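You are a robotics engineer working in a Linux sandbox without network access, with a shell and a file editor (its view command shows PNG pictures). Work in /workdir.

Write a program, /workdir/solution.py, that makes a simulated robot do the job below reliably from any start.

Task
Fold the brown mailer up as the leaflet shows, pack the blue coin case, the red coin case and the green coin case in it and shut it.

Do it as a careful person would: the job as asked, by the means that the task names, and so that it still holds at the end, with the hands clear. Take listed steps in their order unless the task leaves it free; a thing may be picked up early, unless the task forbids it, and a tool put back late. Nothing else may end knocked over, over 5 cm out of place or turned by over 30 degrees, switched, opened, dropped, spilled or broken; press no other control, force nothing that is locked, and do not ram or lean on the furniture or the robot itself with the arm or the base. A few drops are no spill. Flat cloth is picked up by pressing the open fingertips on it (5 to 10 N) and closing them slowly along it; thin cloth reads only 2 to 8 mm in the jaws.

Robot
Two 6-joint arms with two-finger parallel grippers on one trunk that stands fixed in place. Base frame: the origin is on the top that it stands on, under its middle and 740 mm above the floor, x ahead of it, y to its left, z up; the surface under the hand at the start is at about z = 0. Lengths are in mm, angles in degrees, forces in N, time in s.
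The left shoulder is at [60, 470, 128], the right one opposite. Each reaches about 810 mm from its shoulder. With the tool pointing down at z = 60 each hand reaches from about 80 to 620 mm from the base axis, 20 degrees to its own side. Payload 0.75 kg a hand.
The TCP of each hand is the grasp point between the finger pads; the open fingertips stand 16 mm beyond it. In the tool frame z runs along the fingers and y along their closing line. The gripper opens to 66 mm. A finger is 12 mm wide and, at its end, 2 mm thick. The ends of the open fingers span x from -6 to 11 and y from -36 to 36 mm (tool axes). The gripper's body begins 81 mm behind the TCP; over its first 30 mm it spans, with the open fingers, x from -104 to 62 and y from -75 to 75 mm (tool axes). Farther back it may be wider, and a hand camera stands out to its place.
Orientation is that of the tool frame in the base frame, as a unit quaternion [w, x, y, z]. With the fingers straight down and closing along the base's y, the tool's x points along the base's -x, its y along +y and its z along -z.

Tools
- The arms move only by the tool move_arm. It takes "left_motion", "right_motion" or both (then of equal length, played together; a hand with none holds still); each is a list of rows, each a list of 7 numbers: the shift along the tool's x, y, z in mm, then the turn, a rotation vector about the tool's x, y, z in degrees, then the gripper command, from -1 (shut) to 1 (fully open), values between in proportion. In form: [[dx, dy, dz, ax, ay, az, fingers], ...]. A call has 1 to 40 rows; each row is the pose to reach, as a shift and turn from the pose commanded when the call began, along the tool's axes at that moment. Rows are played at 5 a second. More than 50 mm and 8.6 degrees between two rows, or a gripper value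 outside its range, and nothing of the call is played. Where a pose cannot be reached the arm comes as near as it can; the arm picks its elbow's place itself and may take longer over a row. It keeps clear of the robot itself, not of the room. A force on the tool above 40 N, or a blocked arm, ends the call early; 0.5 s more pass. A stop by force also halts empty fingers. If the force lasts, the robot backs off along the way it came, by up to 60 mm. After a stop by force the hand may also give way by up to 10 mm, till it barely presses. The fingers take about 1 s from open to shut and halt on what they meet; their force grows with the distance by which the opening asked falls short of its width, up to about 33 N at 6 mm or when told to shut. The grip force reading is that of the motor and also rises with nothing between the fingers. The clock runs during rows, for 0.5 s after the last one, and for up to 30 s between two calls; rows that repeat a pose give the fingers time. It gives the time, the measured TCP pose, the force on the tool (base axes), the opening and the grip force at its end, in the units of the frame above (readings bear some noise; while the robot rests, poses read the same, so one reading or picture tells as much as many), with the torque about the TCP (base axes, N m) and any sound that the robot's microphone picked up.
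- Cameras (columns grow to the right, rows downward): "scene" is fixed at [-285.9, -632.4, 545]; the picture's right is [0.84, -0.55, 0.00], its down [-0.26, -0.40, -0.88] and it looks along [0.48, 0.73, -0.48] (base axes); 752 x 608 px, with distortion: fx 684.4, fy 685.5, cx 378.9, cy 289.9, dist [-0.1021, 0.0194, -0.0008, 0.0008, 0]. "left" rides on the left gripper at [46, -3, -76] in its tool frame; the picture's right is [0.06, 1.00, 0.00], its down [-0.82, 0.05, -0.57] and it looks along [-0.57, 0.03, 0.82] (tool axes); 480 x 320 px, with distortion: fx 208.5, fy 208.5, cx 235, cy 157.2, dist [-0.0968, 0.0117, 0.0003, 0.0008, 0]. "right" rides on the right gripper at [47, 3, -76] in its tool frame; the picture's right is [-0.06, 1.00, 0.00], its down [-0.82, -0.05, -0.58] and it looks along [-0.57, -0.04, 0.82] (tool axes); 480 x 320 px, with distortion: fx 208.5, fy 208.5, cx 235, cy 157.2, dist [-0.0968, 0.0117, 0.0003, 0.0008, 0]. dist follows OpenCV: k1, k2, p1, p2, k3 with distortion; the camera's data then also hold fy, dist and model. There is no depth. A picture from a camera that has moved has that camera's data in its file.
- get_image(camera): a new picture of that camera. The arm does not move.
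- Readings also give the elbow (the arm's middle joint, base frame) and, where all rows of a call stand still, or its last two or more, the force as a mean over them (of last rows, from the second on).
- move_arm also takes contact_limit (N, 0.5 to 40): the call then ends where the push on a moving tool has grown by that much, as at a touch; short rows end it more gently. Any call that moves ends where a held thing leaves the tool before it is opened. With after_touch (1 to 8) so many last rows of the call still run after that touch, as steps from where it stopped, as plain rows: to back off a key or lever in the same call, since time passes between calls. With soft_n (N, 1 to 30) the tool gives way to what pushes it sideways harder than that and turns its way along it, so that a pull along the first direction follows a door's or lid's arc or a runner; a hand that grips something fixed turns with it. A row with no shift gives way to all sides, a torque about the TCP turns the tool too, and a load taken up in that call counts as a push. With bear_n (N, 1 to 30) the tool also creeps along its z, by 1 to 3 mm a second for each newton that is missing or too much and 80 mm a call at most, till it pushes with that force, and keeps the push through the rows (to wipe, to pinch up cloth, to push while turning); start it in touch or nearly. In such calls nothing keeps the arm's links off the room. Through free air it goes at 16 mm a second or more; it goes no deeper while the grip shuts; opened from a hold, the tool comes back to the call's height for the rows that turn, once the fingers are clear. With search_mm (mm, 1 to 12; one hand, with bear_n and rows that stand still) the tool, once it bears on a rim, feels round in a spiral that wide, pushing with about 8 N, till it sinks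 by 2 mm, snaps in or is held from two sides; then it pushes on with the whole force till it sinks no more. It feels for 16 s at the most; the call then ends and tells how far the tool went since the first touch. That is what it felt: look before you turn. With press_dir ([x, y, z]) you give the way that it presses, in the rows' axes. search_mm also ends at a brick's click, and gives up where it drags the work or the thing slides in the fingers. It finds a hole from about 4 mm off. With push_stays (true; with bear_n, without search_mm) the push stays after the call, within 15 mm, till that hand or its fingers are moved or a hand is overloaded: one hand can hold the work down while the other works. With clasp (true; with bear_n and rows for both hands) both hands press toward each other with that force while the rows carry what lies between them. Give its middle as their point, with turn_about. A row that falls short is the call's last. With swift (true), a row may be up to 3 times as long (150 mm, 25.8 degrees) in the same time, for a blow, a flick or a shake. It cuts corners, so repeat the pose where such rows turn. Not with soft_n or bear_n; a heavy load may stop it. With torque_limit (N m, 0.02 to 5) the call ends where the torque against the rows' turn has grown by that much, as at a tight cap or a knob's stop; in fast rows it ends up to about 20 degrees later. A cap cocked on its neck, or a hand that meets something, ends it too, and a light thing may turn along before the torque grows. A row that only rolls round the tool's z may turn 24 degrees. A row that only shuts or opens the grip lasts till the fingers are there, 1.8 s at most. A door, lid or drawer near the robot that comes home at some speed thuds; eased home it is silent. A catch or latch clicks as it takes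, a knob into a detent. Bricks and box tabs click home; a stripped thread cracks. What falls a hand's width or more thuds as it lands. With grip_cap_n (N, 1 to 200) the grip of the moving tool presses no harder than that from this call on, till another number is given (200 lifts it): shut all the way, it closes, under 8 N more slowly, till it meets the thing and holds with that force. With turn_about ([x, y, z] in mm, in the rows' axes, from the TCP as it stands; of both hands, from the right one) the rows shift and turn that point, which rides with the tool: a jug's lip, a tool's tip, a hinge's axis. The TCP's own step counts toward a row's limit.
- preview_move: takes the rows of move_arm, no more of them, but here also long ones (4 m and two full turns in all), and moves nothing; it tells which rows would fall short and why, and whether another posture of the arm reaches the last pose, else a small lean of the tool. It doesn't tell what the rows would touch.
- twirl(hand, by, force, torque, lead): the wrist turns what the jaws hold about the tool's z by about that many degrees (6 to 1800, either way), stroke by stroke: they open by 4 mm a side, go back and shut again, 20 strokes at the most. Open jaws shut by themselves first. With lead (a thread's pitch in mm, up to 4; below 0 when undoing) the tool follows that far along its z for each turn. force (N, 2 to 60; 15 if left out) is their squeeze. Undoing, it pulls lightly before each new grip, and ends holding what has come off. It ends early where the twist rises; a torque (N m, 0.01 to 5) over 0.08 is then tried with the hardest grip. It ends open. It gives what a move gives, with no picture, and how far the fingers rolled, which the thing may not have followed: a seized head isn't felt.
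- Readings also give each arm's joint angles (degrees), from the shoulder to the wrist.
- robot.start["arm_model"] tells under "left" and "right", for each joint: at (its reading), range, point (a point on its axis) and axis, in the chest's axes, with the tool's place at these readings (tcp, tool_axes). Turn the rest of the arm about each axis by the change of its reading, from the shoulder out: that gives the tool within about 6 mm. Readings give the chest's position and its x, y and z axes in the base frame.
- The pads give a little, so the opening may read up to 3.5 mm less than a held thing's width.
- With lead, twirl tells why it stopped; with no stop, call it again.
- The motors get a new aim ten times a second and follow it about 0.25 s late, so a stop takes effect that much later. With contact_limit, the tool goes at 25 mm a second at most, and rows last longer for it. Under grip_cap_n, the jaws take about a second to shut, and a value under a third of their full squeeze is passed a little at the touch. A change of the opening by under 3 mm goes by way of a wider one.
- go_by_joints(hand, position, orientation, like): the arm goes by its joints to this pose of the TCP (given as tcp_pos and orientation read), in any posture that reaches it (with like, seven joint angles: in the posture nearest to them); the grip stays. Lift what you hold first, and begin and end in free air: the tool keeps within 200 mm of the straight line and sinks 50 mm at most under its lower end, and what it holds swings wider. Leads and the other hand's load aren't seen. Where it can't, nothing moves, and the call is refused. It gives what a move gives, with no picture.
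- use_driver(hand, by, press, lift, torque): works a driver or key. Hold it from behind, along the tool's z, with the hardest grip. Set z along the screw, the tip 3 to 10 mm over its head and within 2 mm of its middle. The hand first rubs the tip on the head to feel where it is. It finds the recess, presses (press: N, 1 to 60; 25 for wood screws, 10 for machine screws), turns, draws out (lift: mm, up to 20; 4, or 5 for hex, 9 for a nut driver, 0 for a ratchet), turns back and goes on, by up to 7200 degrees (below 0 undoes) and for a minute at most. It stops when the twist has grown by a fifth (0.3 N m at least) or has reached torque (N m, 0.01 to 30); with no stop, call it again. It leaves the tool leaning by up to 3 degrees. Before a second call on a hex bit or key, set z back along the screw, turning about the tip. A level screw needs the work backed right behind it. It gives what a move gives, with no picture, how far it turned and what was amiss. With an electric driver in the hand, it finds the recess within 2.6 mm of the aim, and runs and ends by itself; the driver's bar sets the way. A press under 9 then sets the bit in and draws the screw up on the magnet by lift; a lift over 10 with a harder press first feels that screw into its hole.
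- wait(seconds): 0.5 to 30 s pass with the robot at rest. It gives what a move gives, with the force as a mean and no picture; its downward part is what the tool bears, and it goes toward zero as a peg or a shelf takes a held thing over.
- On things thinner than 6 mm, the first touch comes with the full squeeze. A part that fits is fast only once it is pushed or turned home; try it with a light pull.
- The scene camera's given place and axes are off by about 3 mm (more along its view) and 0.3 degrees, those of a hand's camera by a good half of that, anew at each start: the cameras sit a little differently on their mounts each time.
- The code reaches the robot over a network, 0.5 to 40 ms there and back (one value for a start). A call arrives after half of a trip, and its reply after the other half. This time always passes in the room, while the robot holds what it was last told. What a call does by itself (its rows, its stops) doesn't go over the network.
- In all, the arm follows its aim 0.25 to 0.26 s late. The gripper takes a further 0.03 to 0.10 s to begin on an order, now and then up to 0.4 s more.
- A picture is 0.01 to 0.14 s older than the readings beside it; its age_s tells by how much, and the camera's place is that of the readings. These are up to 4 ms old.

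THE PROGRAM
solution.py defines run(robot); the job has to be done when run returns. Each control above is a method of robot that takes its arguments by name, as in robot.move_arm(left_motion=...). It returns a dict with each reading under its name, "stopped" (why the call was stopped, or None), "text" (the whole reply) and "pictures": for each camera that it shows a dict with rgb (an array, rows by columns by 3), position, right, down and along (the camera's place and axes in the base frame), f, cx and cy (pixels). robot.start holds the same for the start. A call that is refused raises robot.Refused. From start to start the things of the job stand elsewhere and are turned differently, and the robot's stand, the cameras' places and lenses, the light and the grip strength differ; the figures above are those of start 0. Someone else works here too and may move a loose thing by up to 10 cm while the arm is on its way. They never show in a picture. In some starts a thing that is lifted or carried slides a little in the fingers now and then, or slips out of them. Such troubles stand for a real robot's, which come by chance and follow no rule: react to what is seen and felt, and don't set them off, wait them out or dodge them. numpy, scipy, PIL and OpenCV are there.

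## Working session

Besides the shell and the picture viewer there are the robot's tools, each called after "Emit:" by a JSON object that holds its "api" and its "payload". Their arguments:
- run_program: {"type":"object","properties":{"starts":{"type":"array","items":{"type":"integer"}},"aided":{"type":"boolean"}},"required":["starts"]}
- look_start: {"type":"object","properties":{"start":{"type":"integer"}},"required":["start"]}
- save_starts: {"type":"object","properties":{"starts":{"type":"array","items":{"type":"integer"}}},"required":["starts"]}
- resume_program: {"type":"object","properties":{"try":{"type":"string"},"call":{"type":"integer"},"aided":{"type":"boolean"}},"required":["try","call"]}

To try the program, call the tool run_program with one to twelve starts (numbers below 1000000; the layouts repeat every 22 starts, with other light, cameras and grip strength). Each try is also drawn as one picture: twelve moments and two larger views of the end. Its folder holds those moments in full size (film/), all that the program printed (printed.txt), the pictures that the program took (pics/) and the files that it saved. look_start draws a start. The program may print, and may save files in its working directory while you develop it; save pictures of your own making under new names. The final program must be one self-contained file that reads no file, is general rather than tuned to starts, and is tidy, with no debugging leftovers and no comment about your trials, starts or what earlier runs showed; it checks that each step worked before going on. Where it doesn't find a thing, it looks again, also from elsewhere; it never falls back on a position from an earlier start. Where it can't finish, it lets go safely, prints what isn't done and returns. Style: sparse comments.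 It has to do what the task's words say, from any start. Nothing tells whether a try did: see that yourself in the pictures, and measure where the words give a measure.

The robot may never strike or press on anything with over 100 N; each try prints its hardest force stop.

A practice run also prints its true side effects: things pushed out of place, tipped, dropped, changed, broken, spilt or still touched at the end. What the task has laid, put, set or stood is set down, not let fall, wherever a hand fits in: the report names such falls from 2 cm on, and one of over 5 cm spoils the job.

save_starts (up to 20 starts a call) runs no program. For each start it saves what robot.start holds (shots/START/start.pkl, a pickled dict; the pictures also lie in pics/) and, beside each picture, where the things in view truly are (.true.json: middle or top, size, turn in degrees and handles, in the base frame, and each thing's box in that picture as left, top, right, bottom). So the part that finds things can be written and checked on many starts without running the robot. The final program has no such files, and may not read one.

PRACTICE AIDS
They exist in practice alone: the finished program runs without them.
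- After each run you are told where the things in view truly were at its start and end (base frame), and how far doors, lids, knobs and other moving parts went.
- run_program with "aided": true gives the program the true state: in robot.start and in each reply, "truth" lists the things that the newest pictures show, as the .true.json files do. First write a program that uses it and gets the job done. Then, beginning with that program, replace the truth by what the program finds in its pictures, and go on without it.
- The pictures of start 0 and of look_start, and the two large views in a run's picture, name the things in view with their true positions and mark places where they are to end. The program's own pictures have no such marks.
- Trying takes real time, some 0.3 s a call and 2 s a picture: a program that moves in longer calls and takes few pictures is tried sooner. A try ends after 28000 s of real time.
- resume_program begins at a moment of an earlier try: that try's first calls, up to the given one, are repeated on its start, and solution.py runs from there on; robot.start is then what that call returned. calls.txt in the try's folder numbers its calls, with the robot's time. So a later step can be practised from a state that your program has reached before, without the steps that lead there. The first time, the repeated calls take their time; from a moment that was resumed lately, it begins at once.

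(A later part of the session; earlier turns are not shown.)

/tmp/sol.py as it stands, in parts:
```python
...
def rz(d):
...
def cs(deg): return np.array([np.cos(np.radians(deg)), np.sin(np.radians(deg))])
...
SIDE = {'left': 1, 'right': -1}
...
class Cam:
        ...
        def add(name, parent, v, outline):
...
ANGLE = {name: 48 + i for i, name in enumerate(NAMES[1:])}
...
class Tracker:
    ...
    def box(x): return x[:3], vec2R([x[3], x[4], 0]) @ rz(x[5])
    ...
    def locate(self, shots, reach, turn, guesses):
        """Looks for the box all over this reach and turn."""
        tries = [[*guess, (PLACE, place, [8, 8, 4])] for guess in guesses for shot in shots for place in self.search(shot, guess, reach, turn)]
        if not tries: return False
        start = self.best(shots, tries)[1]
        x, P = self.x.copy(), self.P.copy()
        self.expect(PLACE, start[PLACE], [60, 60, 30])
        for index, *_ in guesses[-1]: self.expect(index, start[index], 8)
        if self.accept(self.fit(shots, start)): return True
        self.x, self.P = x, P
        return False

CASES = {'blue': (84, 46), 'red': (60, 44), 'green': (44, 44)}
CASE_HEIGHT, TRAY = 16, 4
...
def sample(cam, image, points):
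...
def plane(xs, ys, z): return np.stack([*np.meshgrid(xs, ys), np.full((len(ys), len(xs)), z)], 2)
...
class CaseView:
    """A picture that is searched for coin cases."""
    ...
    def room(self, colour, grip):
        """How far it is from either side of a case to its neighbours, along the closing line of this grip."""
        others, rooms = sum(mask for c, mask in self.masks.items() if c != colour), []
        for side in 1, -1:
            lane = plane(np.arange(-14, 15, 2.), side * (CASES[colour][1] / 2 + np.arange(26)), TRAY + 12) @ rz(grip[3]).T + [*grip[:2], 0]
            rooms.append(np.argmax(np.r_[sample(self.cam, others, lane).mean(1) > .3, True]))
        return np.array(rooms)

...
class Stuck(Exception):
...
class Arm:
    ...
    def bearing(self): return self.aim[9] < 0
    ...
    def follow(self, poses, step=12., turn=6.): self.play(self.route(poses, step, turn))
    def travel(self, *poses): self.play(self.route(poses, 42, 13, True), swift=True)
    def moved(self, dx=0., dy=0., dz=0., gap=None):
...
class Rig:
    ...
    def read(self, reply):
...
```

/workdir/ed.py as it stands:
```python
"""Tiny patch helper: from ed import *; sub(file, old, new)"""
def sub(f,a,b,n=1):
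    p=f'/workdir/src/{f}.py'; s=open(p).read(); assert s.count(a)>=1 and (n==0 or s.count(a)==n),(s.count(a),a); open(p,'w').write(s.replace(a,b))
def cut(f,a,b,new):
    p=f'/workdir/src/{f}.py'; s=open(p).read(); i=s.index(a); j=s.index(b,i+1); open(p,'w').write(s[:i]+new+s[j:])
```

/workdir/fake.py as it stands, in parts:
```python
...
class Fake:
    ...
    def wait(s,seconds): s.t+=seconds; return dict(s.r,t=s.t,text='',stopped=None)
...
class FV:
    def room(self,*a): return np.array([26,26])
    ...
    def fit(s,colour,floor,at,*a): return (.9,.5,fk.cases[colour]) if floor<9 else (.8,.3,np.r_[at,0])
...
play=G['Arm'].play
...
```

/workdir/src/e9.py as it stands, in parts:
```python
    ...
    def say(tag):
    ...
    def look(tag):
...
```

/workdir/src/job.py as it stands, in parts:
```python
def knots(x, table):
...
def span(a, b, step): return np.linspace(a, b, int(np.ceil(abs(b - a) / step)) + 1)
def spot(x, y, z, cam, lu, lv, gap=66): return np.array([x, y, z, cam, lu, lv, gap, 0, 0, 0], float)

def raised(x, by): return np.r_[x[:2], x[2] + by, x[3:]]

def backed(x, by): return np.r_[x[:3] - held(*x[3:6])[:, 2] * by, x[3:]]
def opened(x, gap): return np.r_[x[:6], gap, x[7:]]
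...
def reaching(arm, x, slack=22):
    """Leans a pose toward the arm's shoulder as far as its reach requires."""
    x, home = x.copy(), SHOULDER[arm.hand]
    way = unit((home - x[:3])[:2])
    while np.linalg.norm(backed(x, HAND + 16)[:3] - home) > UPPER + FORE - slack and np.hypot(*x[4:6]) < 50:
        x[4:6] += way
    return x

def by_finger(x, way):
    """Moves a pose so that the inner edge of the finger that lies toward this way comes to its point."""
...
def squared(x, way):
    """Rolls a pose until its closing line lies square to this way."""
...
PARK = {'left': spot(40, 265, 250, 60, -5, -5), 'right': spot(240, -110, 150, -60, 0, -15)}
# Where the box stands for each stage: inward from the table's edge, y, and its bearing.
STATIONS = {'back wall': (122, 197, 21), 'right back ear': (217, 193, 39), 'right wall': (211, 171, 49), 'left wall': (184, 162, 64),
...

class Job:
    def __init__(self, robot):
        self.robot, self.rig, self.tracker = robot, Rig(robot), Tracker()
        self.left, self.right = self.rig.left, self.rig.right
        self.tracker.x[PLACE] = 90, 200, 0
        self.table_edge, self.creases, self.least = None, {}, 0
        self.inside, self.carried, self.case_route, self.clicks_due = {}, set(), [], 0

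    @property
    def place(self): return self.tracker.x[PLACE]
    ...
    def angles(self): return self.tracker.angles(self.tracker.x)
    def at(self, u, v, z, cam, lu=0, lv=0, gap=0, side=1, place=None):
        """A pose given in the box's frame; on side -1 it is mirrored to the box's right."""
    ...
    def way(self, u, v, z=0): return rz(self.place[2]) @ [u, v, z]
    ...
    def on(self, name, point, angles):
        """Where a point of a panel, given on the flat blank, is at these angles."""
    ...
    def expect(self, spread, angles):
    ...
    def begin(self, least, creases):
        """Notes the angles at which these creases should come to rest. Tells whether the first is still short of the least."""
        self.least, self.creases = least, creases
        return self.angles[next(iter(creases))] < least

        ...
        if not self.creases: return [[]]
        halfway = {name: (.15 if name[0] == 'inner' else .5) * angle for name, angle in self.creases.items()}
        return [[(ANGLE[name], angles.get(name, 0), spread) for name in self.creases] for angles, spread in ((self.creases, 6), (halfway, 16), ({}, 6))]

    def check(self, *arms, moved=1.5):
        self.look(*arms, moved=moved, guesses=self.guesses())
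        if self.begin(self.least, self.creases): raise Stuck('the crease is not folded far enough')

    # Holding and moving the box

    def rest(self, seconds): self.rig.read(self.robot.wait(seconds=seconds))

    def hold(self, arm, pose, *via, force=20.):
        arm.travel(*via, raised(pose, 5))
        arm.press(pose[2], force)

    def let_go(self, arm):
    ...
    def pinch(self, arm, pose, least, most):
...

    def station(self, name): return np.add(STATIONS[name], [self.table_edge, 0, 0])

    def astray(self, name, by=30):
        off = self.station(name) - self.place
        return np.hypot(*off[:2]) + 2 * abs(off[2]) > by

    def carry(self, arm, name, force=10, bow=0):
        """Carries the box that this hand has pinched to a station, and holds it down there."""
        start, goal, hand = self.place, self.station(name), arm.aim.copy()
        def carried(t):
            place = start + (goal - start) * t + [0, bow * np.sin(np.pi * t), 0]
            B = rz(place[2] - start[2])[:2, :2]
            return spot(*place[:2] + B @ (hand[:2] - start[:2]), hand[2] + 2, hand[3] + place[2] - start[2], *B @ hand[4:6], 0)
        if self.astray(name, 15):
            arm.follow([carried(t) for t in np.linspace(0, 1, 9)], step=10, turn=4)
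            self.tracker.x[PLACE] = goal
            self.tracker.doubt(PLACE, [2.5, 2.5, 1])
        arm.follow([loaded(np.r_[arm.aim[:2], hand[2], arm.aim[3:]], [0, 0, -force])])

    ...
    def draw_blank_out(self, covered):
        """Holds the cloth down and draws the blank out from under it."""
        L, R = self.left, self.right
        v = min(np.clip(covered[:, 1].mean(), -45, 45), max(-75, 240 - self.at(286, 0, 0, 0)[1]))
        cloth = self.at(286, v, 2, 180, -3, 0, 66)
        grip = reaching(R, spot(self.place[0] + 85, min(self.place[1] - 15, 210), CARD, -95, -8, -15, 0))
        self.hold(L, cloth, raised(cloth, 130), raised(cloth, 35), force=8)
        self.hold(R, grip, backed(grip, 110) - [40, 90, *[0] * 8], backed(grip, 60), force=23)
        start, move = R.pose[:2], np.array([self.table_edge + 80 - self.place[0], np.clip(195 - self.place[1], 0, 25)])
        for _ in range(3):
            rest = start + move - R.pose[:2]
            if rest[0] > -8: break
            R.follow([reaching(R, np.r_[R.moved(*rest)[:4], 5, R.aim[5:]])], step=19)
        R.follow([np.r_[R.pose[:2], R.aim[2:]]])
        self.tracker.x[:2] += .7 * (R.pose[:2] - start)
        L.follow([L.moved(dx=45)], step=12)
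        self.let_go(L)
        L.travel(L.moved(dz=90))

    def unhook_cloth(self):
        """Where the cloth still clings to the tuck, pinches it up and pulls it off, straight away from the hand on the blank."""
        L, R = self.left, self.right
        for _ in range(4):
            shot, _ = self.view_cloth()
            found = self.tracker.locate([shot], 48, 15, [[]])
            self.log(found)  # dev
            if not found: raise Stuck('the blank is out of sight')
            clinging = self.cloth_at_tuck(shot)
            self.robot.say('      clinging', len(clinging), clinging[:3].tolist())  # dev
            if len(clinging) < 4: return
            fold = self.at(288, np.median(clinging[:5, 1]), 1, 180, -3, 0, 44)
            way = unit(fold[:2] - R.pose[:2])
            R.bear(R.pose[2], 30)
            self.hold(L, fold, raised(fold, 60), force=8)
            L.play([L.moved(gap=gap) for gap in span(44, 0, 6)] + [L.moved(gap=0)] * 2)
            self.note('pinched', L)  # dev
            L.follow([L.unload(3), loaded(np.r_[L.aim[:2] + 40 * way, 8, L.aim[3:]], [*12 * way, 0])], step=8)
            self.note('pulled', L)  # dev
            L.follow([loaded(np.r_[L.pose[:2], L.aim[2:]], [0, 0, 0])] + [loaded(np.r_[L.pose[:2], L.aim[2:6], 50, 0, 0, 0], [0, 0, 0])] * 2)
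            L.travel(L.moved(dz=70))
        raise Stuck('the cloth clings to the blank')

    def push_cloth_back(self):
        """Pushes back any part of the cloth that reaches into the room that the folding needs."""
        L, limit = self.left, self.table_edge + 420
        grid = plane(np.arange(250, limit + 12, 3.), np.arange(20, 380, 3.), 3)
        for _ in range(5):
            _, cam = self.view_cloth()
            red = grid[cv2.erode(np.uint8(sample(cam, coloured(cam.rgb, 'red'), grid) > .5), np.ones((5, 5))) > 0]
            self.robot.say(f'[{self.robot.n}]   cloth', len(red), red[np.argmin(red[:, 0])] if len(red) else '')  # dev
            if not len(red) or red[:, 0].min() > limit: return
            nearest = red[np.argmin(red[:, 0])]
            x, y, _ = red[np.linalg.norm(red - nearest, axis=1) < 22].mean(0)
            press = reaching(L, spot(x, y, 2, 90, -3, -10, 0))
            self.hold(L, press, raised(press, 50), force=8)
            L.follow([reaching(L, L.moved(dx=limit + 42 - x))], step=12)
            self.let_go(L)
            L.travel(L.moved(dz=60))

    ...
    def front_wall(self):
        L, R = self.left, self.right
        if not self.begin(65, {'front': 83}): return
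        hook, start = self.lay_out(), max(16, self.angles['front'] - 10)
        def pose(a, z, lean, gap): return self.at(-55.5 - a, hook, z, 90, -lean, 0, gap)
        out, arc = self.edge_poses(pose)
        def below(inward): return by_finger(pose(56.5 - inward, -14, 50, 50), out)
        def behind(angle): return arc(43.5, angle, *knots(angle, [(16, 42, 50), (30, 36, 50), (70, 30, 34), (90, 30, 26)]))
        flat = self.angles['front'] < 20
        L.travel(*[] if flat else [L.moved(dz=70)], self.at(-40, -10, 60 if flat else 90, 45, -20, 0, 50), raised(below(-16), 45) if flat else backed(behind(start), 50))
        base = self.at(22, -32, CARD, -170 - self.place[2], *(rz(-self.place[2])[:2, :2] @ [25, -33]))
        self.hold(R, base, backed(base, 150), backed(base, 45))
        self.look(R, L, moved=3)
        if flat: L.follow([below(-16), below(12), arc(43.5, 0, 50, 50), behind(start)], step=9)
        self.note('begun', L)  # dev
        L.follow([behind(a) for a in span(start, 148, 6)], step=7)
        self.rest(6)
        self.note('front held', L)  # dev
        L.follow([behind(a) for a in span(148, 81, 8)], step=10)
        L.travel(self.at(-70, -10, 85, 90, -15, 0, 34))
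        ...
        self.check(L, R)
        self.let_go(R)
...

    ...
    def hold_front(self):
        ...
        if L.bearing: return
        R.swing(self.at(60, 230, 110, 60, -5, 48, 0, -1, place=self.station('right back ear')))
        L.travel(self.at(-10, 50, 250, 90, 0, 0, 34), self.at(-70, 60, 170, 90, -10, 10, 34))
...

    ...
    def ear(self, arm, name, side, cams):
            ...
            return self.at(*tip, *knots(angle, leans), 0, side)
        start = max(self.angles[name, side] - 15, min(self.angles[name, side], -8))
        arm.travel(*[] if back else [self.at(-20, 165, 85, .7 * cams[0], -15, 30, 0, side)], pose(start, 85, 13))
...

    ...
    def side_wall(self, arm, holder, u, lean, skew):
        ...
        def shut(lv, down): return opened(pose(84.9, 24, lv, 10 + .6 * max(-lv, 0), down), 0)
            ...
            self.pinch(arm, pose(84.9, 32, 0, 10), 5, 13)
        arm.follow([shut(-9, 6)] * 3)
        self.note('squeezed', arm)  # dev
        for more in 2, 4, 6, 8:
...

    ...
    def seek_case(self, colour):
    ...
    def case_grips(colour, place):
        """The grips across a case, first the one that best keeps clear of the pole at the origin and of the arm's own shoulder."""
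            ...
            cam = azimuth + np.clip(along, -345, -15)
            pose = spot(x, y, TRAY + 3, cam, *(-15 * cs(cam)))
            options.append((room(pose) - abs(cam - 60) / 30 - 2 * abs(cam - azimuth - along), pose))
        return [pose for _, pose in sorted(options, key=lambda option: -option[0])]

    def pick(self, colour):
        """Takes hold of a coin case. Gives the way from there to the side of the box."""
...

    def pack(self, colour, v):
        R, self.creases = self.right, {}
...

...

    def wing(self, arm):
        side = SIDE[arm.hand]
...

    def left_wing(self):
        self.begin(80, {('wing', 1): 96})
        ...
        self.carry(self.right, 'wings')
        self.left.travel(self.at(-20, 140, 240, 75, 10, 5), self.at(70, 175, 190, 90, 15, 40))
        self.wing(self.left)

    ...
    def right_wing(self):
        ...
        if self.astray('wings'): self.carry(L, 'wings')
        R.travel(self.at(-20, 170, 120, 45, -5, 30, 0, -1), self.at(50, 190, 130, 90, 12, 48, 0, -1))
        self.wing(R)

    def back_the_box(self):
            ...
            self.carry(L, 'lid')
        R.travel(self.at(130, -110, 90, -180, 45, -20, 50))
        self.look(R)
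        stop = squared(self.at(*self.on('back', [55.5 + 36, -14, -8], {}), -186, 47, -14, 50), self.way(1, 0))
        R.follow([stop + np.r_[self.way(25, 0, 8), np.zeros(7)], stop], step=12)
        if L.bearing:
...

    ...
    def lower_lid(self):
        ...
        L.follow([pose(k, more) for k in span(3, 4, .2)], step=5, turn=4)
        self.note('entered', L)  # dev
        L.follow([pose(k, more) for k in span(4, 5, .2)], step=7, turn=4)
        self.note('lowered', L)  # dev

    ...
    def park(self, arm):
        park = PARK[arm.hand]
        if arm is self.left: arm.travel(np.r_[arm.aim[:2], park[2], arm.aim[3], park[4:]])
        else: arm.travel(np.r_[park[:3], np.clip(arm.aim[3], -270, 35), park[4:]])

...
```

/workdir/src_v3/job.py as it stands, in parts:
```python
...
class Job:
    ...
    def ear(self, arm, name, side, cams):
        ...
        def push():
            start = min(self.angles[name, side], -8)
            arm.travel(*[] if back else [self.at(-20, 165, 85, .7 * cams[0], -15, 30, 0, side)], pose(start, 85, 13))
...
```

View /workdir/v/a.png

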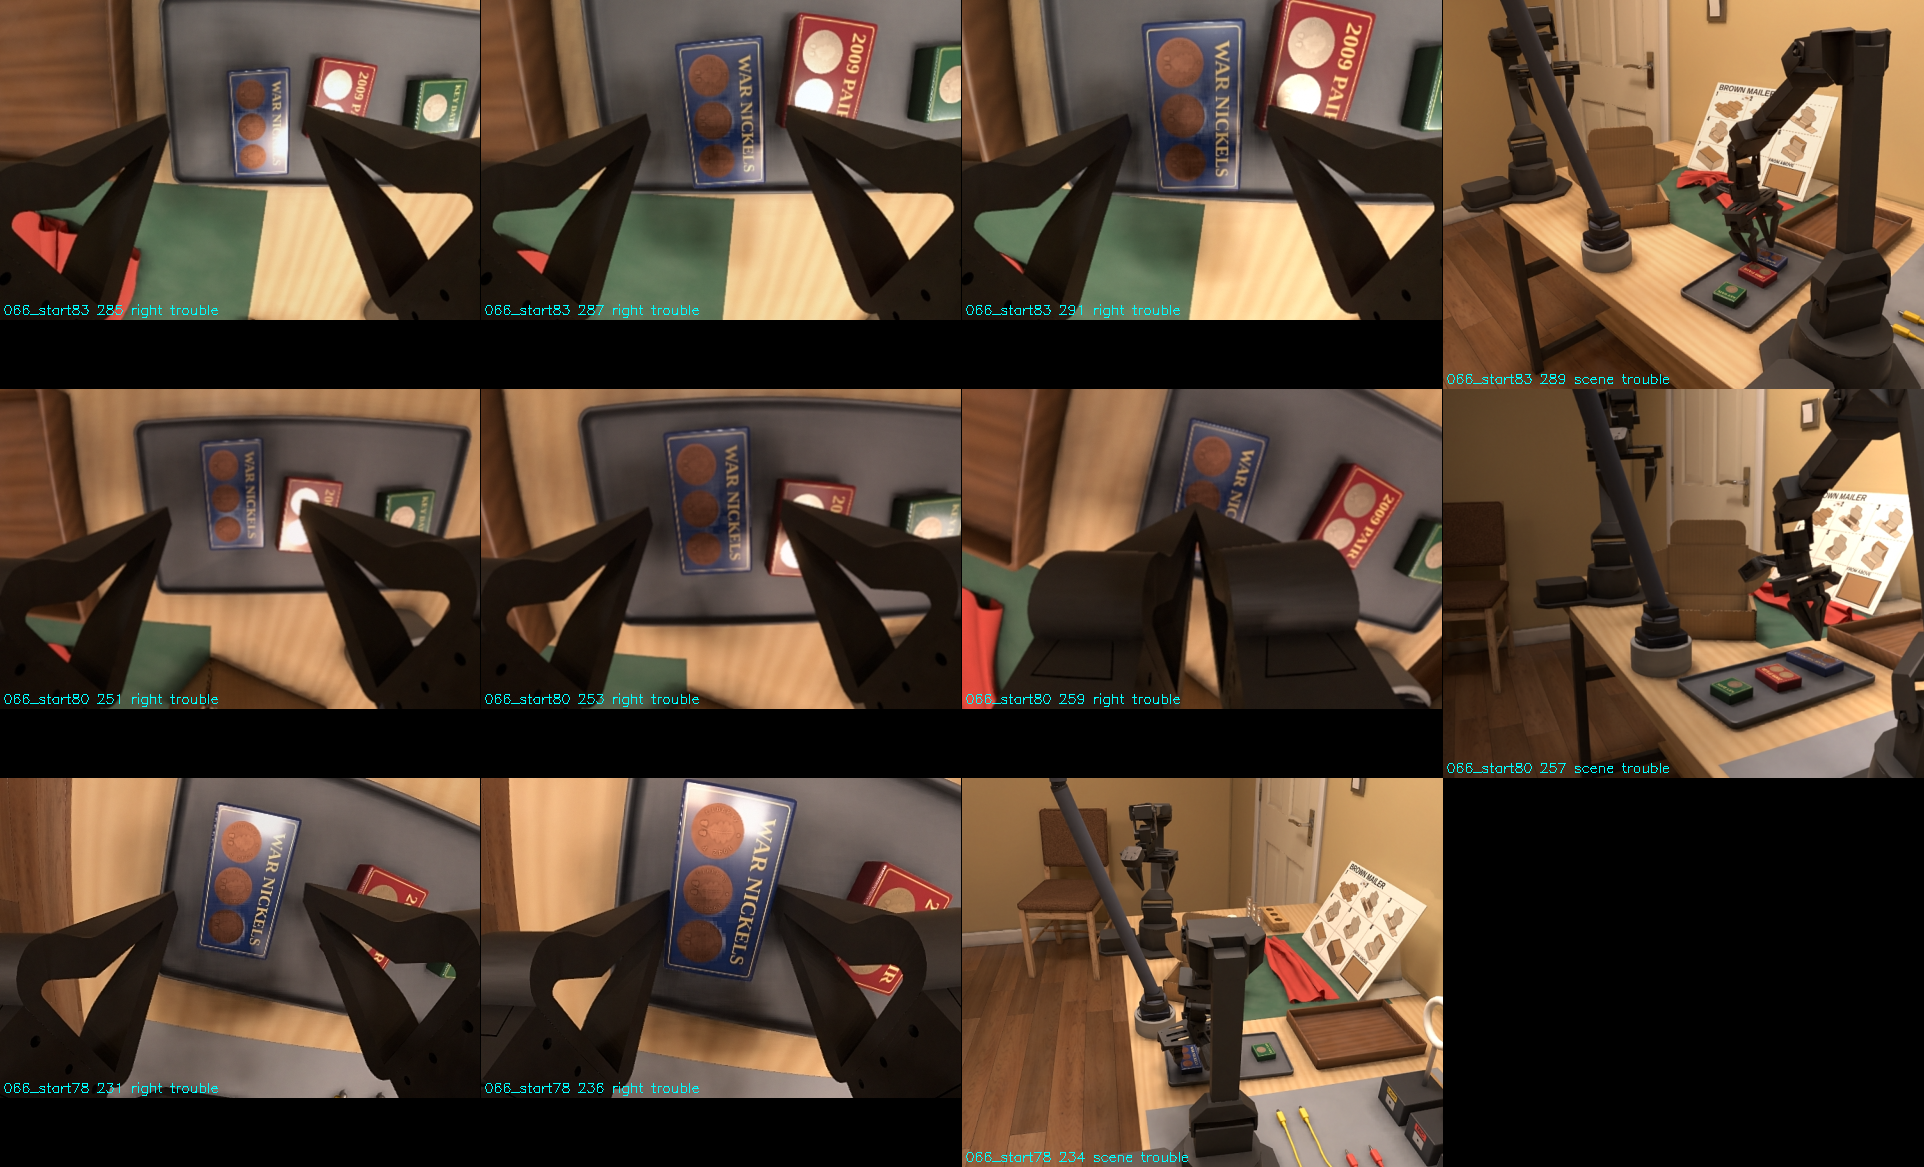

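```bash
cd /workdir && cp -r src src_v7 && cat > p7.py <<'EOF'
from ed import *
# C: stations in the base frame
cut('job', "# Where the box stands for each stage", "\nclass Job", '''# Where the box stands for each stage: x, y and its bearing.
STATIONS = {'back wall': (57, 197, 21), 'right back ear': (152, 193, 39), 'right wall': (146, 171, 49), 'left wall': (116, 157, 64),
            'packing': (148, 128, 61), 'wings': (226, 150, 3), 'lid': (202, 127, -20)}
''')
sub('job', "    def station(self, name): return np.add(STATIONS[name], [self.table_edge, 0, 0])\n\n", "")
sub('job', "off = self.station(name) - self.place", "off = STATIONS[name] - self.place")
sub('job', "self.place, self.station(name), arm.aim.copy()", "self.place, STATIONS[name], arm.aim.copy()")
sub('job', "self.station('right back ear')", "STATIONS['right back ear']", 2)
sub('job', "L, limit = self.left, self.table_edge + 420", "L, limit = self.left, 355")
# D: the folded state is only supposed once the crease has been bent
sub('job', "        self.table_edge, self.creases, self.least = None, {}, 0\n", "        self.table_edge, self.creases, self.least, self.before, self.bent = None, {}, 0, {}, False\n")
cut('job', "        self.least, self.creases = least, creases\n", "    # Holding and moving", '''        if creases != self.creases: self.before, self.bent = self.angles, False
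        self.least, self.creases = least, creases
        return self.angles[next(iter(creases))] < least

    def guesses(self):
        """The creases in hand may be as they were before, halfway, or, once they have been bent, folded."""
        def guess(share, spread):
            return [(ANGLE[name], np.interp(share ** (3 if name[0] == 'inner' else 1), [0, 1], [self.before[name], angle]), spread)
                    for name, angle in self.creases.items()]
        return [guess(1, 6)] * self.bent + [guess(0, 6), guess(.5, 16)] if self.creases else [[]]

    def dwell(self, seconds):
        """Keeps a crease bent, so that it sets."""
        self.bent = True
        self.rig.read(self.robot.wait(seconds=seconds))

    def check(self, *arms, moved=1.5):
        self.bent = True
        self.look(*arms, moved=moved, guesses=self.guesses())
        if self.begin(self.least, self.creases): raise Stuck('the crease is not folded far enough')

''')
sub('job', "    def rest(self, seconds): self.rig.read(self.robot.wait(seconds=seconds))\n\n", "")
sub('job', "self.rest(", "self.dwell(", 0)
sub('job', "        arm.follow([shut(-9, 6)] * 3)\n", "        self.bent = True\n        arm.follow([shut(-9, 6)] * 3)\n")
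sub('job', "        self.note('entered', L)  # dev\n", "        self.bent = True\n        self.note('entered', L)  # dev\n")
sub('job', "start = max(self.angles[name, side] - 15, min(self.angles[name, side], -8))", "start = min(self.angles[name, side], -8)")
sub('eye', "for index, *_ in guesses[-1]:", "for index, *_ in guesses[0]:")
# B: a gentler pinch on the cloth
sub('job', "cloth = self.at(286, v, 2, 180, -3, 0, 66)", "cloth = self.at(286, v, 3, 180, -3, 0, 66)")
sub('job', "np.median(clinging[:5, 1]), 1, 180, -3, 0, 44)", "np.median(clinging[:5, 1]), 3, 180, -3, 0, 44)")
sub('job', "L.play([L.moved(gap=gap) for gap in span(44, 0, 6)] + [L.moved(gap=0)] * 2)", "L.play([L.moved(gap=gap) for gap in span(44, 1, 6)] + [L.moved(gap=1)] * 2)  # Shut hard, the fingers snag it.")
sub('job', "        if arm is self.left: arm.travel(np.r_[arm.aim[:2], park[2], arm.aim[3], park[4:]])", "        if arm is self.left: arm.travel(reaching(arm, np.r_[arm.aim[:2], park[2], arm.aim[3], park[4:]]))")
# E: skewed cases
cut('job', "    def pick(self, colour):", "    def pack(self", '''    def straddle(self, colour, place):
        """Lowers the open fingers on either side of a case, looking on the way. Gives the case's place."""
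        R, width = self.right, CASES[colour][1]
        for reach, lower in (30, 28), (4, 0):
            view = CaseView(*self.view('right'))
            edges, tint, place = view.fit(colour, TRAY, place[:2], place[2:], reach)
            self.log_case(colour, place, edges, tint)  # dev
            grip = min(self.case_grips(colour, place), key=lambda pose: abs(pose[3] - R.aim[3]))
            if edges < .6 or tint < -.05 or abs(grip[3] - R.aim[3]) > 40: raise Stuck(f'the {colour} coin case is not where it was')
            if lower: left, right = np.clip(view.room(colour, grip) / 2, 2, 8)
            self.robot.say('      room', left, right)  # dev
            grip = opened(np.r_[grip[:2] + cs(grip[3] + 90) * (left - right) / 2, grip[2:]], width + left + right)
            R.follow([raised(grip, 28), raised(grip, lower)], step=14 if lower else 7)
        return place

    def pick(self, colour):
        """Takes hold of a coin case. Gives the way from there to the side of the box."""
        R, width = self.right, CASES[colour][1]
        def rolled(start, end, z, gap): return [leaning(225, -110, z, cam, gap) for cam in span(*np.clip([start, end], -275, 45), 25)]
        place = self.seek_case(colour)
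        grip = self.case_grips(colour, place)[0]
        R.travel(*rolled(R.aim[3], grip[3], 100, 66), raised(grip, 70))
        place = self.straddle(colour, place)
        skew = (R.aim[3] - place[2] + 45) % 90 - 45
        if abs(skew) > 5:
            # The wrist cannot roll as far as the case is turned, so it first turns the case where it lies.
            turned = leaning(*R.aim[:3], R.aim[3] + 1.5 * skew, width + 12)
            self.pinch(R, R.aim, width - 5, width + 9)
            R.follow([opened(turned, 0), turned, turned, raised(turned, 28), raised(opened(turned, 66), 70)], turn=4)
            self.straddle(colour, place + [0, 0, 1.5 * skew])
        self.pinch(R, R.aim, width - 5, width + 3)
        return [R.aim, R.moved(dz=33), *rolled(R.aim[3], 35, 40, 0), self.at(-35, -150, 45, -15, -15, 4), self.at(-20, -130, 76, -10, -15, 3)]

''')
sub('job', "            pose = spot(x, y, TRAY + 3, cam, *(-15 * cs(cam)))\n", "            pose = leaning(x, y, TRAY + 3, cam)\n")
sub('job', "def raised(x, by)", "def leaning(x, y, z, cam, gap=66): return spot(x, y, z, cam, *(-15 * cs(cam)), gap)\n\ndef raised(x, by)")
sub('find', """            lane = plane(np.arange(-14, 15, 2.), side * (CASES[colour][1] / 2 + np.arange(26)), TRAY + 12) @ rz(grip[3]).T + [*grip[:2], 0]
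            rooms.append(np.argmax(np.r_[sample(self.cam, others, lane).mean(1) > .3, True]))""",
"""            lane = plane(np.arange(-24, 25, 2.), side * (CASES[colour][1] / 2 + np.arange(26)), TRAY + 12) @ rz(grip[3]).T + [*grip[:2], 0]
            taken, seen = (sample(self.cam, mask, lane).sum(1) for mask in (others, self.unhidden))
            rooms.append(np.argmax(np.r_[taken > .3 * seen + 1, True]))""")
# F
sub('job', "stop = squared(self.at(*self.on('back', [55.5 + 36, -14, -8], {}), -186, 47, -14, 50), self.way(1, 0))\n        R.follow([stop + np.r_[self.way(25, 0, 8), np.zeros(7)], stop], step=12)",
 "stop = self.at(*self.on('back', [55.5 + 36, -14, -8], {}), -186, 47, -14, 50)\n        R.follow([squared(reaching(R, stop + np.r_[self.way(off, 0, off / 3), np.zeros(7)], 6), self.way(1, 0)) for off in (25, 0)], step=12)")
sub('job', "R.travel(self.at(130, -110, 90, -180, 45, -20, 50))", "R.travel(reaching(R, self.at(130, -110, 90, -180, 45, -20, 50), 6))")
sub('job', "np.hypot(*x[4:6]) < 50", "np.hypot(*x[4:6]) < 53")
# A: the wing is first bent in a pinch
cut('job', "    def wing(self, arm):", "    def left_wing", '''    def start_wing(self, arm):
        """Bends a wing in a pinch, which keeps the lid upright: leaning, it would catch the wing on the side wall."""
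        side = SIDE[arm.hand]
        def pose(angle, gap):
            lid = np.interp(angle - start, [0, 15], [self.angles['lid'], 1])
            return self.at(*self.on(('wing', 1), [113.4 + 68, 82 + 30, 1.5], {('wing', 1): angle, 'lid': lid}), 90 + angle, *30 * cs(90 + angle), gap, side)
        start = self.angles['wing', side]
        arm.travel(backed(pose(start, 40), 60))
        self.look(arm)
        arm.follow([pose(start, 40)], step=12)
        self.pinch(arm, arm.aim, .7, 5)
        arm.follow([pose(a, 0) for a in span(start, 90, 10)], turn=6)
        self.note('wing pinched', arm)  # dev
        self.dwell(1)
        arm.follow([pose(a, 0) for a in span(90, 55, 10)] + [pose(55, 40)] * 2, turn=6)
        arm.travel(backed(arm.aim, 60))
        self.expect(6, {('wing', side): 48})

    def wing(self, arm):
        side = SIDE[arm.hand]
        def pose(angle, r=40, off=None):
            lid, away, gap, lu, lv = knots(angle, [(0, 2, 5, 0, 15, 58), (45, 8, 4, 30, 8, 62), (90, 5, 1, 60, 0, 65), (125, 0, 0, 42, 0, 66), (160, 0, 0, 16, 0, 67), (168, 0, 0, 10, 0, 67)])
            tip = self.on(('wing', 1), [113.4 + 54, 82 + r, -(off or away)], {('wing', 1): angle, 'lid': self.angles['lid'] + lid})
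            return by_finger(self.at(*tip, 90, lu, lv, gap, side), self.way(-1, 0))
        if self.angles['wing', side] < 35: self.start_wing(arm)
        arm.travel(backed(pose(20, 70, 16), 30), pose(20, 70, 16))
        self.look(arm)
        arm.follow([pose(20, 40, 16)] + [pose(a) for a in span(20, 90, 10)], step=10)
        self.note('wing 90', arm)  # dev
        if np.linalg.norm(arm.miss) > 8: raise Stuck('the wing is caught')
        arm.follow([pose(a) for a in span(90, 168, 10)], step=8)
        self.dwell(4)
        arm.follow([pose(a) for a in span(168, 105, 5)] + [backed(pose(105), 16)], step=4)
        arm.travel(backed(arm.aim, 60), self.at(-25, 110, 175, 118, -8, 12, 66, side))
        self.expect(3, {'lid': 7})
        self.check(arm, moved=4)

''')
sub('job', "self.at(70, 175, 190, 90, 15, 40))", "self.at(60, 165, 215, 90, 5, 25))")
sub('job', "self.at(50, 190, 130, 90, 12, 48, 0, -1))", "self.at(50, 180, 170, 90, 5, 35, 40, -1))")
EOF
python3 p7.py && cat fake.py | head -80 && ./mk.py && python3 fake.py start=0 lim=5
```

```text
"""Runs the job against a kinematic stand-in and reports the least clearances."""
import sys,pickle,subprocess,os
import des3, numpy as np
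from des3 import clear
subprocess.run(['python3','/workdir/mk.py','out=/tmp/sol.py']+[a for a in sys.argv[1:] if a.startswith(('until','parts','snap','faults','troubles'))],check=True,stdout=subprocess.DEVNULL)
opt=dict(a.split('=') for a in sys.argv[1:])
G={}; exec(open('/tmp/sol.py').read(),G)
class Fake:
    fake=1
    class Refused(Exception): pass
    def __init__(s,n):
        s.start=pickle.load(open(f'/workdir/shots/{n}/start.pkl','rb')); s.r=dict(s.start); s.t=0; s.job=None
        import json,glob
        for f in glob.glob(f'/workdir/shots/{n}/**/*.true.json',recursive=True):
            d=json.load(open(f)); d=d if isinstance(d,list) else d.get('things',d)
            for t in d:
                if 'coin case' in t['name'] and 'yaw' in t: s.__dict__.setdefault('cases',{})[t['name'].split()[0]]=np.array([*t['centre'][:2],t['yaw']],float)
                if t['name']=='brown mailer': s.place0=np.array([*t['centre'][:2],(t['yaw']+270)%360-180],float)
        s.frames=[]
    def local(s,job,x):
        B=G['rz'](job.place[2]); return [*(B.T@(x[:3]-[*job.place[:2],0])),x[3]-job.place[2],*(B[:2,:2].T@x[4:6]),x[6]]
    def wait(s,seconds): s.t+=seconds; return dict(s.r,t=s.t,text='',stopped=None)
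    def go_by_joints(s,hand,**kw):
        s.t+=2; p,R=np.array(kw['position']),G['q2R'](kw['orientation']); s.r[hand+'_tcp_pos']=p.tolist(); s.r[hand+'_orientation']=kw['orientation']; s.r[hand+'_joint angles']=kw['like']
        return dict(s.r,t=s.t,text='',stopped=None)
    def move_arm(s,**kw):
        job=s.job
        if 'snap' in opt and not s.t: s.r=dict(job.rig.last)
        for a in (job.left,job.right):
            if a.hand+'_motion' not in kw: continue
            s.t+=(len(kw[a.hand+'_motion'])*.2+.5)/sum(k.endswith('motion') for k in kw)
            p,R=G['fk'](a.hand,a.q_aim); z=a.aim[2]
            s.r[a.hand+'_tcp_pos']=p.tolist(); s.r[a.hand+'_orientation']=G['R2q'](R); s.r[a.hand+'_joint angles']=np.insert(a.q_aim,2,0).tolist()
            s.r[a.hand+'_ft_force']=[0,0,3-a.aim[9] if a.aim[9] else 3+(9 if any(f.function=='press' and z<f.frame.f_locals['z'] for f in inspect.stack()) else 0)]; s.r[a.hand+'_finger_gap']=max(a.aim[6],44 if any(f.function in ('pack','put_case_back') for f in inspect.stack()) else 8 if any(f.function=='take_side' for f in inspect.stack()) else 2)
        return dict(s.r,t=s.t,text='heard: click'*any(f.function=='side_wall' and f.frame.f_locals.get('more',0)>=int(opt.get('more',2)) for f in inspect.stack()),stopped=None)
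fk=Fake(int(opt.get('start',7))); lim=float(opt.get('lim',12))
J=G['Job']
def f_look(self,*arms,moved=0,guesses=([],)):
    for part in guesses[0]: self.tracker.expect(*part)
J.look=f_look; J.log=J.log_case=J.shoot=lambda *a:None
def f_note(self,tag,*a):
    if tag in G['FAULTS']: G['FAULTS'].remove(tag); print('FAULT',tag); raise G['Stuck'](tag)
J.note=f_note; J.trouble=lambda s,e:print('TROUBLE',e)
def f_locate(self,shots,r,t,guesses):
    if not hasattr(fk,'found'): fk.found=1; self.x[G['PLACE']]=fk.place0
    else:
        self.x[G['PLACE']]=fk.keep-[30,0,0]*np.array(any(f.function=='free_of_cloth' for f in inspect.stack()))
        for part in guesses[0 if fk.job.least==79 else int(opt.get('g',2))%len(guesses)]: self.expect(*part)
    return True
fb=J.find_box
def f_fb(self): fk.keep=self.place; return fb(self)
J.find_box=f_fb
G['Tracker'].locate=f_locate; G['table_edge']=lambda *a:-64.5
class C: rgb=np.ones(3)
G['Tracker'].placed=lambda *a:C
G['coloured']=lambda rgb,c:c
def f_sample(cam,c,pts):
    fs=[f.function for f in inspect.stack()]
    if not isinstance(c,str): return np.ones((*pts.shape[:2],3))
    if 'look_inside' in fs:
        fr=next(f.frame for f in inspect.stack() if f.function=='pack').f_locals
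        if 'down' in fr: fk.__dict__.setdefault('packed',set()).add(fr['colour'])
        pl=next(f.frame for f in inspect.stack() if f.function=='look_inside').f_locals['plan']
        return (c in getattr(fk,'packed',()))*(np.abs(pl[...,1]-{'blue':27,'red':-27,'green':0}[c])<22)*1.
    if 'push_cloth_back' in fs:
        fk.pushes=getattr(fk,'pushes',0)+1
        return (pts[...,0]>[320,330,400][min(fk.pushes-1,2)])*(np.abs(pts[...,1]-[280,60,0][min(fk.pushes-1,2)])<20)*1.
    return (pts[...,0]>372)*1.
G['sample']=f_sample
class FV:
    def room(self,*a): return np.array([26,26])
    def __init__(s,*a): pass
    def fit(s,colour,floor,at,*a): return (.9,.5,fk.cases[colour]) if floor<9 else (.8,.3,np.r_[at,0])
G['CaseView']=FV; G['find_case']=lambda v,colour,f:fk.cases[colour]
init=G['Job'].__init__
def init2(self,robot): init(self,robot); fk.job=self
G['Job'].__init__=init2
play=G['Arm'].play
import inspect
def play2(self,rows0,**kw):
08:41:54
  t=92 front_wall<attempt  n=12 L:table=3@5
  t=158 press_back<attempt  n=16 L:tuck/motor=-23@9 L:tuck/rail=-15@10 L:lid/g1=-14@8 L:lid/g-1=-11@7 L:lid/rail=-10@11
  t=167 press_back<attempt  n=12 L:tuck/motor=-22@5 L:tuck/rail=-14@7 L:lid/g-1=-13@7 L:lid/g1=-13@6 L:lid/rail=-10@2 L:lid/cam=-6@5
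  t=183 hold_front<right_back_ear<attempt swift n=4 L:basel=2@3
  t=184 hold_front<right_back_ear<attempt  n=4 L:basel=2@0
  t=186 pinch<hold_front<right_back_ear<attempt  n=4 L:basel=-4@3
  t=192 ear<right_back_ear<attempt  n=21 R:wingR/rail=5@11
  t=216 ear<right_front_ear<attempt  n=16 R:wingR/rail=4@14
  t=223 ear<right_front_ear<attempt  n=6 R:wingR/rail=4@0
  t=235 roll_wall<side_wall<right_wall<attempt  n=8 R:innerR/g1=-14@7
  t=238 roll_wall<side_wall<right_wall<attempt  n=12 R:innerR/g1=-14@1
  t=242 side_wall<right_wall<attempt  n=4 R:innerR/g1=-10@3
  t=243 side_wall<right_wall<attempt  n=1 R:innerR/g1=-12@0
  t=244 side_wall<right_wall<attempt  n=4 R:innerR/g1=-14@0
  t=245 side_wall<right_wall<attempt  n=6 R:innerR/g1=-14@2
  t=247 side_wall<right_wall<attempt  n=2 R:innerR/g1=-12@0
  t=248 side_wall<right_wall<attempt  n=3 R:innerR/rail=-7@2
  t=249 side_wall<right_wall<attempt swift n=4 R:innerR/rail=1@0 R:topR/f1=5@0 R:outerR/f1=5@0 R:innerR/f1=5@1
  t=294 roll_wall<side_wall<left_wall<attempt  n=8 L:innerL/g-1=-13@7
  t=297 roll_wall<side_wall<left_wall<attempt  n=11 L:innerL/g-1=-14@0 L:pole=-1@3
  t=299 roll_wall<side_wall<left_wall<attempt  n=6 L:pole=0@1
  t=301 side_wall<left_wall<attempt  n=4 L:innerL/g-1=-10@3
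  t=302 side_wall<left_wall<attempt  n=1 L:innerL/g-1=-11@0
  t=303 side_wall<left_wall<attempt  n=4 L:innerL/g-1=-14@0
  t=304 side_wall<left_wall<attempt  n=6 L:innerL/g-1=-14@2
  t=306 side_wall<left_wall<attempt  n=2 L:innerL/g-1=-13@0
  t=307 side_wall<left_wall<attempt  n=3 L:innerL/rail=-6@2 L:innerL/g-1=-5@0
  t=308 side_wall<left_wall<attempt swift n=4 L:innerL/rail=2@0 L:topL/f-1=5@0 L:innerL/f-1=5@1 L:outerL/f-1=5@0
ERROR axis 2 is out of bounds for array of dimension 1
ERROR AxisError(2, 1, None) attempt:1602 <lambda>:1615 pack:1428 look_inside:1338 _amin:47
```

```bash
cd /workdir && sed -i 's/class C: rgb=np.ones(3)/class C: rgb=np.ones((1,1,3))/' fake.py && sed -i "s/G\['coloured'\]=lambda rgb,c:c/class CS(str):\n    def __and__(s,o): return s\nG['coloured']=lambda rgb,c:CS(c)/" fake.py && python3 fake.py start=0 lim=8 | grep -vE 'side_wall|press_back' | cut -c1-200; python3 fake.py start=12 lim=5 | grep -E 'pack|ERROR|TROUBLE' | cut -c1-200
```

```text
  t=92 front_wall<attempt  n=12 L:table=3@5
  t=183 hold_front<right_back_ear<attempt swift n=4 L:basel=2@3
  t=184 hold_front<right_back_ear<attempt  n=4 L:basel=2@0
  t=186 pinch<hold_front<right_back_ear<attempt  n=4 L:basel=-4@3
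  t=192 ear<right_back_ear<attempt  n=21 R:wingR/rail=5@11
  t=216 ear<right_front_ear<attempt  n=16 R:wingR/rail=4@14
  t=223 ear<right_front_ear<attempt  n=6 R:wingR/rail=4@0
  t=276 ear<left_front_ear<attempt  n=16 L:front earL/g-1=7@14
  t=282 ear<left_front_ear<attempt  n=5 L:front earL/g-1=7@0
  t=340 look_inside<pack<<lambda><attempt swift n=5 R:topL/f-1=7@0 R:innerL/f-1=7@0
  t=365 look_inside<pack<<lambda><attempt swift n=5 R:topR/f1=8@0 R:innerR/f1=8@0
  t=410 start_wing<wing<left_wing<attempt swift n=4 L:wingL/f1=-0@0
  t=416 wing<left_wing<attempt  n=6 L:wingL/g-1=-14@4
  t=422 wing<left_wing<attempt  n=13 L:wingL/g-1=-14@1
  t=425 wing<left_wing<attempt swift n=8 L:wingL/f-1=1@0
  t=449 start_wing<wing<right_wing<attempt swift n=4 R:wingR/f-1=2@0
  t=455 wing<right_wing<attempt  n=6 R:wingR/g1=-14@4
  t=460 wing<right_wing<attempt  n=13 R:wingR/g1=-14@0
  t=464 wing<right_wing<attempt swift n=8 R:wingR/f1=2@0
  t=476 let_wall_go<back_the_box<tuck<attempt swift n=4 L:front/f1=7@0
  t=496 lower_lid<shut_lid<attempt  n=20 L:tuck/g1=-12@16
  t=513 shut_lid<attempt swift n=4 L:lid/f1=-2@0
== end 295 520.7000000000005

ERROR 'red'
ERROR KeyError('red') attempt:1602 <lambda>:1615 pack:1415 pick:1394 seek_case:1352 <lambda>:76
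```

```bash
cd /workdir && ./mk.py snap=066_start104/left_wing until=tuck
```

```text
resume 066_start104 call 359
08:42:44
```

Emit:
{"api": "resume_program", "payload": {"try": "066_start104", "call": 359, "aided": true}}

```text
start 104: the program ran to its end; ended at 573 s after 54 calls; force stops 0; side effects: sale mailer left side is still touched; sale mailer left inner is still touched; picture: runs/069_start104/film.png
truly, at the start (base frame, mm): brown mailer middle [129.0, 183.0, 2.0], turned -99.0 degrees; blue coin case middle [196.0, -314.0, 12.0], turned 24.0 degrees; red coin case middle [166.0, -235.0, 12.0], turned 16.0 degrees; green coin case middle [135.0, -155.0, 12.0], turned 27.0 degrees; brown tray middle [460.0, -230.0, 15.0], turned -90.0 degrees; brown mailer right lid wing middle [280.0, 55.0, 2.0], turned to -0.0 degrees (shut 90.0, open 0.0); brown mailer right back ear middle [194.0, 57.0, 2.0], turned to -0.0 degrees (shut 90.0, open 0.0); brown mailer lid middle [295.0, 158.0, 2.0], turned to 0.4 degrees (shut 90.0, open 0.0); grey goods tray middle [166.0, -235.0, 6.0], turned 21.0 degrees; brown mailer tuck flap middle [373.0, 146.0, 3.0], turned to 0.1 degrees (shut 90.0, open 0.0); brown mailer back wall middle [213.0, 170.0, 2.0], turned to 0.2 degrees (shut 90.0, open 0.0); red cloth middle [431.0, 130.0, 10.0], its own corners [[387.0, 323.0, 1.0], [374.0, -62.0, 1.0], [503.0, -63.0, 1.0], [478.0, 325.0, 2.0]], 41% lying open; brown mailer right outer wall middle [111.0, 62.0, 2.0], turned to 0.0 degrees (shut 90.0, open 0.0); brown mailer right wall top middle [106.0, 30.0, 2.0], turned to -0.0 degrees (shut 90.0, open 0.0); brown mailer right inner wall middle [101.0, -2.0, 2.0], turned to -0.0 degrees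 (shut 90.0, open 0.0); ring light middle [465.0, -480.0, 126.0], turned -90.0 degrees
truly, at the end (base frame, mm): brown mailer middle [221.0, 153.0, 2.0], turned -86.0 degrees; blue coin case middle [222.0, 187.0, 11.0], turned -178.0 degrees; brown mailer inside top [225.0, 153.0, 3.0], turned -86.0 degrees; red coin case middle [224.0, 125.0, 11.0], turned -176.0 degrees; green coin case middle [220.0, 155.0, 27.0], turned 4.0 degrees; brown mailer left front ear middle [183.0, 240.0, 30.0], turned to 89.6 degrees (shut 90.0, open 0.0); brown mailer left wall top middle [215.0, 242.0, 60.0], turned to 79.9 degrees (shut 90.0, open 0.0); brown mailer left inner wall middle [215.0, 239.0, 32.0], turned to 100.5 degrees (shut 90.0, open 0.0); brown mailer left outer wall middle [215.0, 246.0, 31.0], turned to 90.0 degrees (shut 90.0, open 0.0); brown mailer left back ear middle [249.0, 245.0, 31.0], turned to 89.6 degrees (shut 90.0, open 0.0); brown mailer left lid wing middle [255.0, 234.0, 114.0], turned to 99.5 degrees (shut 90.0, open 0.0); brown mailer front wall middle [164.0, 149.0, 30.0], turned to 87.8 degrees (shut 90.0, open 0.0); brown mailer right lid wing middle [266.0, 77.0, 114.0], turned to 98.5 degrees (shut 90.0, open 0.0); brown mailer back wall middle [279.0, 157.0, 31.0], turned to 84.5 degrees (shut 90.0, open 0.0); brown mailer right wall top middle [227.0, 63.0, 60.0], turned to 77.5 degrees (shut 90.0, open 0.0); brown mailer lid middle [281.0, 157.0, 113.0], turned to 6.0 degrees (shut 90.0, open 0.0)
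truly, parts that move: brown mailer right lid wing turns from 90 (shut) to 0 (open) degrees: -0 at the start, -0.1 to 172 on the way, 98.5 at the end; brown mailer right back ear turns from 90 (shut) to 0 (open) degrees: -0 at the start, -27.8 to 158.2 on the way, 89.5 at the end; brown mailer lid turns from 90 (shut) to 0 (open) degrees: 0.4 at the start, 0.1 to 21.3 on the way, 6 at the end; brown mailer tuck flap turns from 90 (shut) to 0 (open) degrees: 0.1 at the start, -1.4 to 3.1 on the way, 1.1 at the end; brown mailer back wall turns from 90 (shut) to 0 (open) degrees: 0.2 at the start, 0 to 148.2 on the way, 84.5 at the end; brown mailer right outer wall turns from 90 (shut) to 0 (open) degrees: 0 at the start, -0.2 to 90.5 on the way, 89.6 at the end; brown mailer right wall top turns from 90 (shut) to 0 (open) degrees: -0 at the start, -0.1 to 91.6 on the way, 77.5 at the end; brown mailer right inner wall turns from 90 (shut) to 0 (open) degrees: -0 at the start, -0.1 to 118.7 on the way, 101.6 at the end
```

```bash
cd /workdir; cut -c1-230 runs/069_start104/notes.txt; echo; sed -n '/== left_wing/,/== tuck/p' runs/066_start104/notes.txt | cut -c1-230
```

```text
== left_wing 359 486.1 0
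[361] take_side<left_wing [149 125 60] d[5.5 -0.5 -0.8] blue[3 34 11 -2 0] back=85 front=88 lid=8!11 Rbe=90 Rfe=90 Rinner=101 Router=90 Rtop=78!82 green[-1 3 27 0 0] red[ 2 -28 11 0 0] | l miss[1.3 -0.7 5.3] F[-0 -0 -0] g66.0 q=83
[365] take_side<left_wing [150 125 60] d[5.3 -0.5 -0.6] Linner=100 lid=8!11 Rinner=102!98 Rtop=78!82 | l miss[1.3 -0.7 5.3] F[0 0 -0] g66.0 q=40/0.75 
[370] start_wing<wing<left_wing [224 150 3] d[5.8 -2.2 -1.3] Lfe=90 Rinner=102!98 Rtop=78!82 q=141/0.68 
[374] wing pinched [224 150 3] d[4.8 -2.2 -0.3] tilt 1 Lbe=90 Lwing=90 Ltop=80 lid=5 | l miss[-0.1 1.3 -0.8] F[-0 9 -3] g1.5 | r miss[-0.8 0.1 -0.5] F[-2 -7 9] g8.3
[379] wing<left_wing [224 150 3] d[4.8 -1.5 -0.3] Lwing=47 Rinner=102!99 Rtop=78!82 q=95/0.69 
[381] wing 90 [224 150 3] d[4.8 -1.5 -0.3] Lwing=95 Louter=90 lid=8 | l miss[-1.8 0.4 -0.8] F[5 2 -3] g60.2 | r miss[-0.7 0.3 -0.5] F[-1 -2 9] g8.3
[386] check<wing<left_wing [224 152 3] d[5.2 0.3 -0.3] Lwing=100!96 lid=6 Rinner=102!99 Rtop=78!82 q=166/0.71  36 33 33
== right_wing 386 529.5 95
[388] take_side<hold_left_wall<right_wing [224 151 3] d[5.3 -1 -0 ] Lwing=100!96 Rinner=102!98 Rtop=78!82 q=100/0.72 
[392] take_side<hold_left_wall<right_wing [224 150 3] d[5.3 -1.6 0.1] Lbe=90!92 Lwing=100!96 Rinner=102!98 Rtop=78!82 q=62/0.69 
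[397] start_wing<wing<right_wing [225 151 3] d[6 -0.9 -0.1] Lbe=90!92 Lwing=100!96 Rinner=102!98 Rtop=78!81 q=148/0.67 
[401] wing pinched [225 151 3] d[5 -0.9 -1.1] Rwing=90 | l miss[1.1 2 -0.2] F[-2 -0 15] g8.5 | r miss[-2.4 0.7 -1.1] F[-2 -14 1] g1.6
[406] wing<right_wing [226 152 3] d[5.7 -0.9 -0.8] Lbe=90!92 Lwing=100!96 Rwing=47!52 q=110/0.67 
[408] wing 90 [226 152 3] d[5.7 -0.9 -0.8] Rwing=93 | l miss[1.4 2.1 -0.2] F[-2 1 14] g8.5 | r miss[-1.7 -0.2 -0.1] F[-3 -7 2] g60.0
[413] check<wing<right_wing [226 151 3] d[5 -1.5 -1.1] Lbe=90!93 Rwing=98 q=168/0.71  33 30 29
== tuck 413 573.1 193

== left_wing 359 486.1 1108
[361] take_side<left_wing [149 125 60] d[5.3 -0.6 -0.7] lid=8!11 Rtop=78!82 | l miss[1.2 -0.5 5.3] F[-0 -1 1] g66.0 q=83/0.69 
[365] take_side<left_wing [150 125 60] d[5.1 -0.7 -0.6] lid=8!11 Rinner=102!98 Rtop=78!82 | l miss[1.2 -0.5 5.3] F[-1 -1 -1] g66.0 q=38/0.75 
[370] wing<left_wing [227 151 3] d[5.8 -1.9 -0.5] lid=8!11 Rinner=102!98 Rtop=78!82 q=89/0.68 
[372] wing 90 [227 151 3] d[10.8 -1.9 -3.5] blue[1 35 11 -3 0] Linner=96 Lwing=99 Ltop=83 lid=14 | l miss[-1.1 0.7 -0.4] F[6 4 -1] g59.3 | r miss[-2.1 0.6 -0.4] F[-2 1 11] g8.5
[377] check<wing<left_wing [225 152 4] d[4.7 -0.9 -0.5] back=89 Linner=96!100 Ltop=83!78 lid=6 Rinner=102!98 Rtop=78!82 q=170/0.73  38 31 31
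== right_wing 377 513.6 1157
[379] take_side<hold_left_wall<right_wing [225 151 4] d[5.1 -2.1 -0.3] Linner=96!101 Ltop=83!78 Rinner=102!98 Rtop=78!82 q=113/0.70 
[383] take_side<hold_left_wall<right_wing [225 151 4] d[5.2 -2.4 -0.1] Linner=98!101 Ltop=83!78 Rinner=102!98 Rtop=78!82 q=45/0.70 
[388] wing<right_wing [226 152 4] d[6 -1.3 -0.4] Linner=98!101 Ltop=83!78 q=91/0.68 
[390] wing 90 [226 152 4] d[13 0.7 3.6] blue[5 35 11 -3 0] lid=24 Rinner=95 Rwing=21 Rtop=85 red[-1 -27 11 0 0] | l miss[0.9 1.7 -0.2] F[-5 1 14] g8.7 | r miss[12.4 -4.9 2.1] F[ 1 -13 4] g58.7
[395] check<wing<right_wing [218 149 -1] d[5.1 -1.7 -0 ] blue[2 34 11 -2 0] back=91 Linner=97!100 Ltop=83!78 lid=12!7 Rinner=95!100 Rwing=13!98 Rtop=84!79 q=174/0.48  7 8 10
== tuck 395 542.4 1218
```

```bash
cd /workdir && ./mk.py && df -h /workdir | tail -1
```

```text
09:15:43
/dev/vda        252G  7.2G   74G   9% /
```

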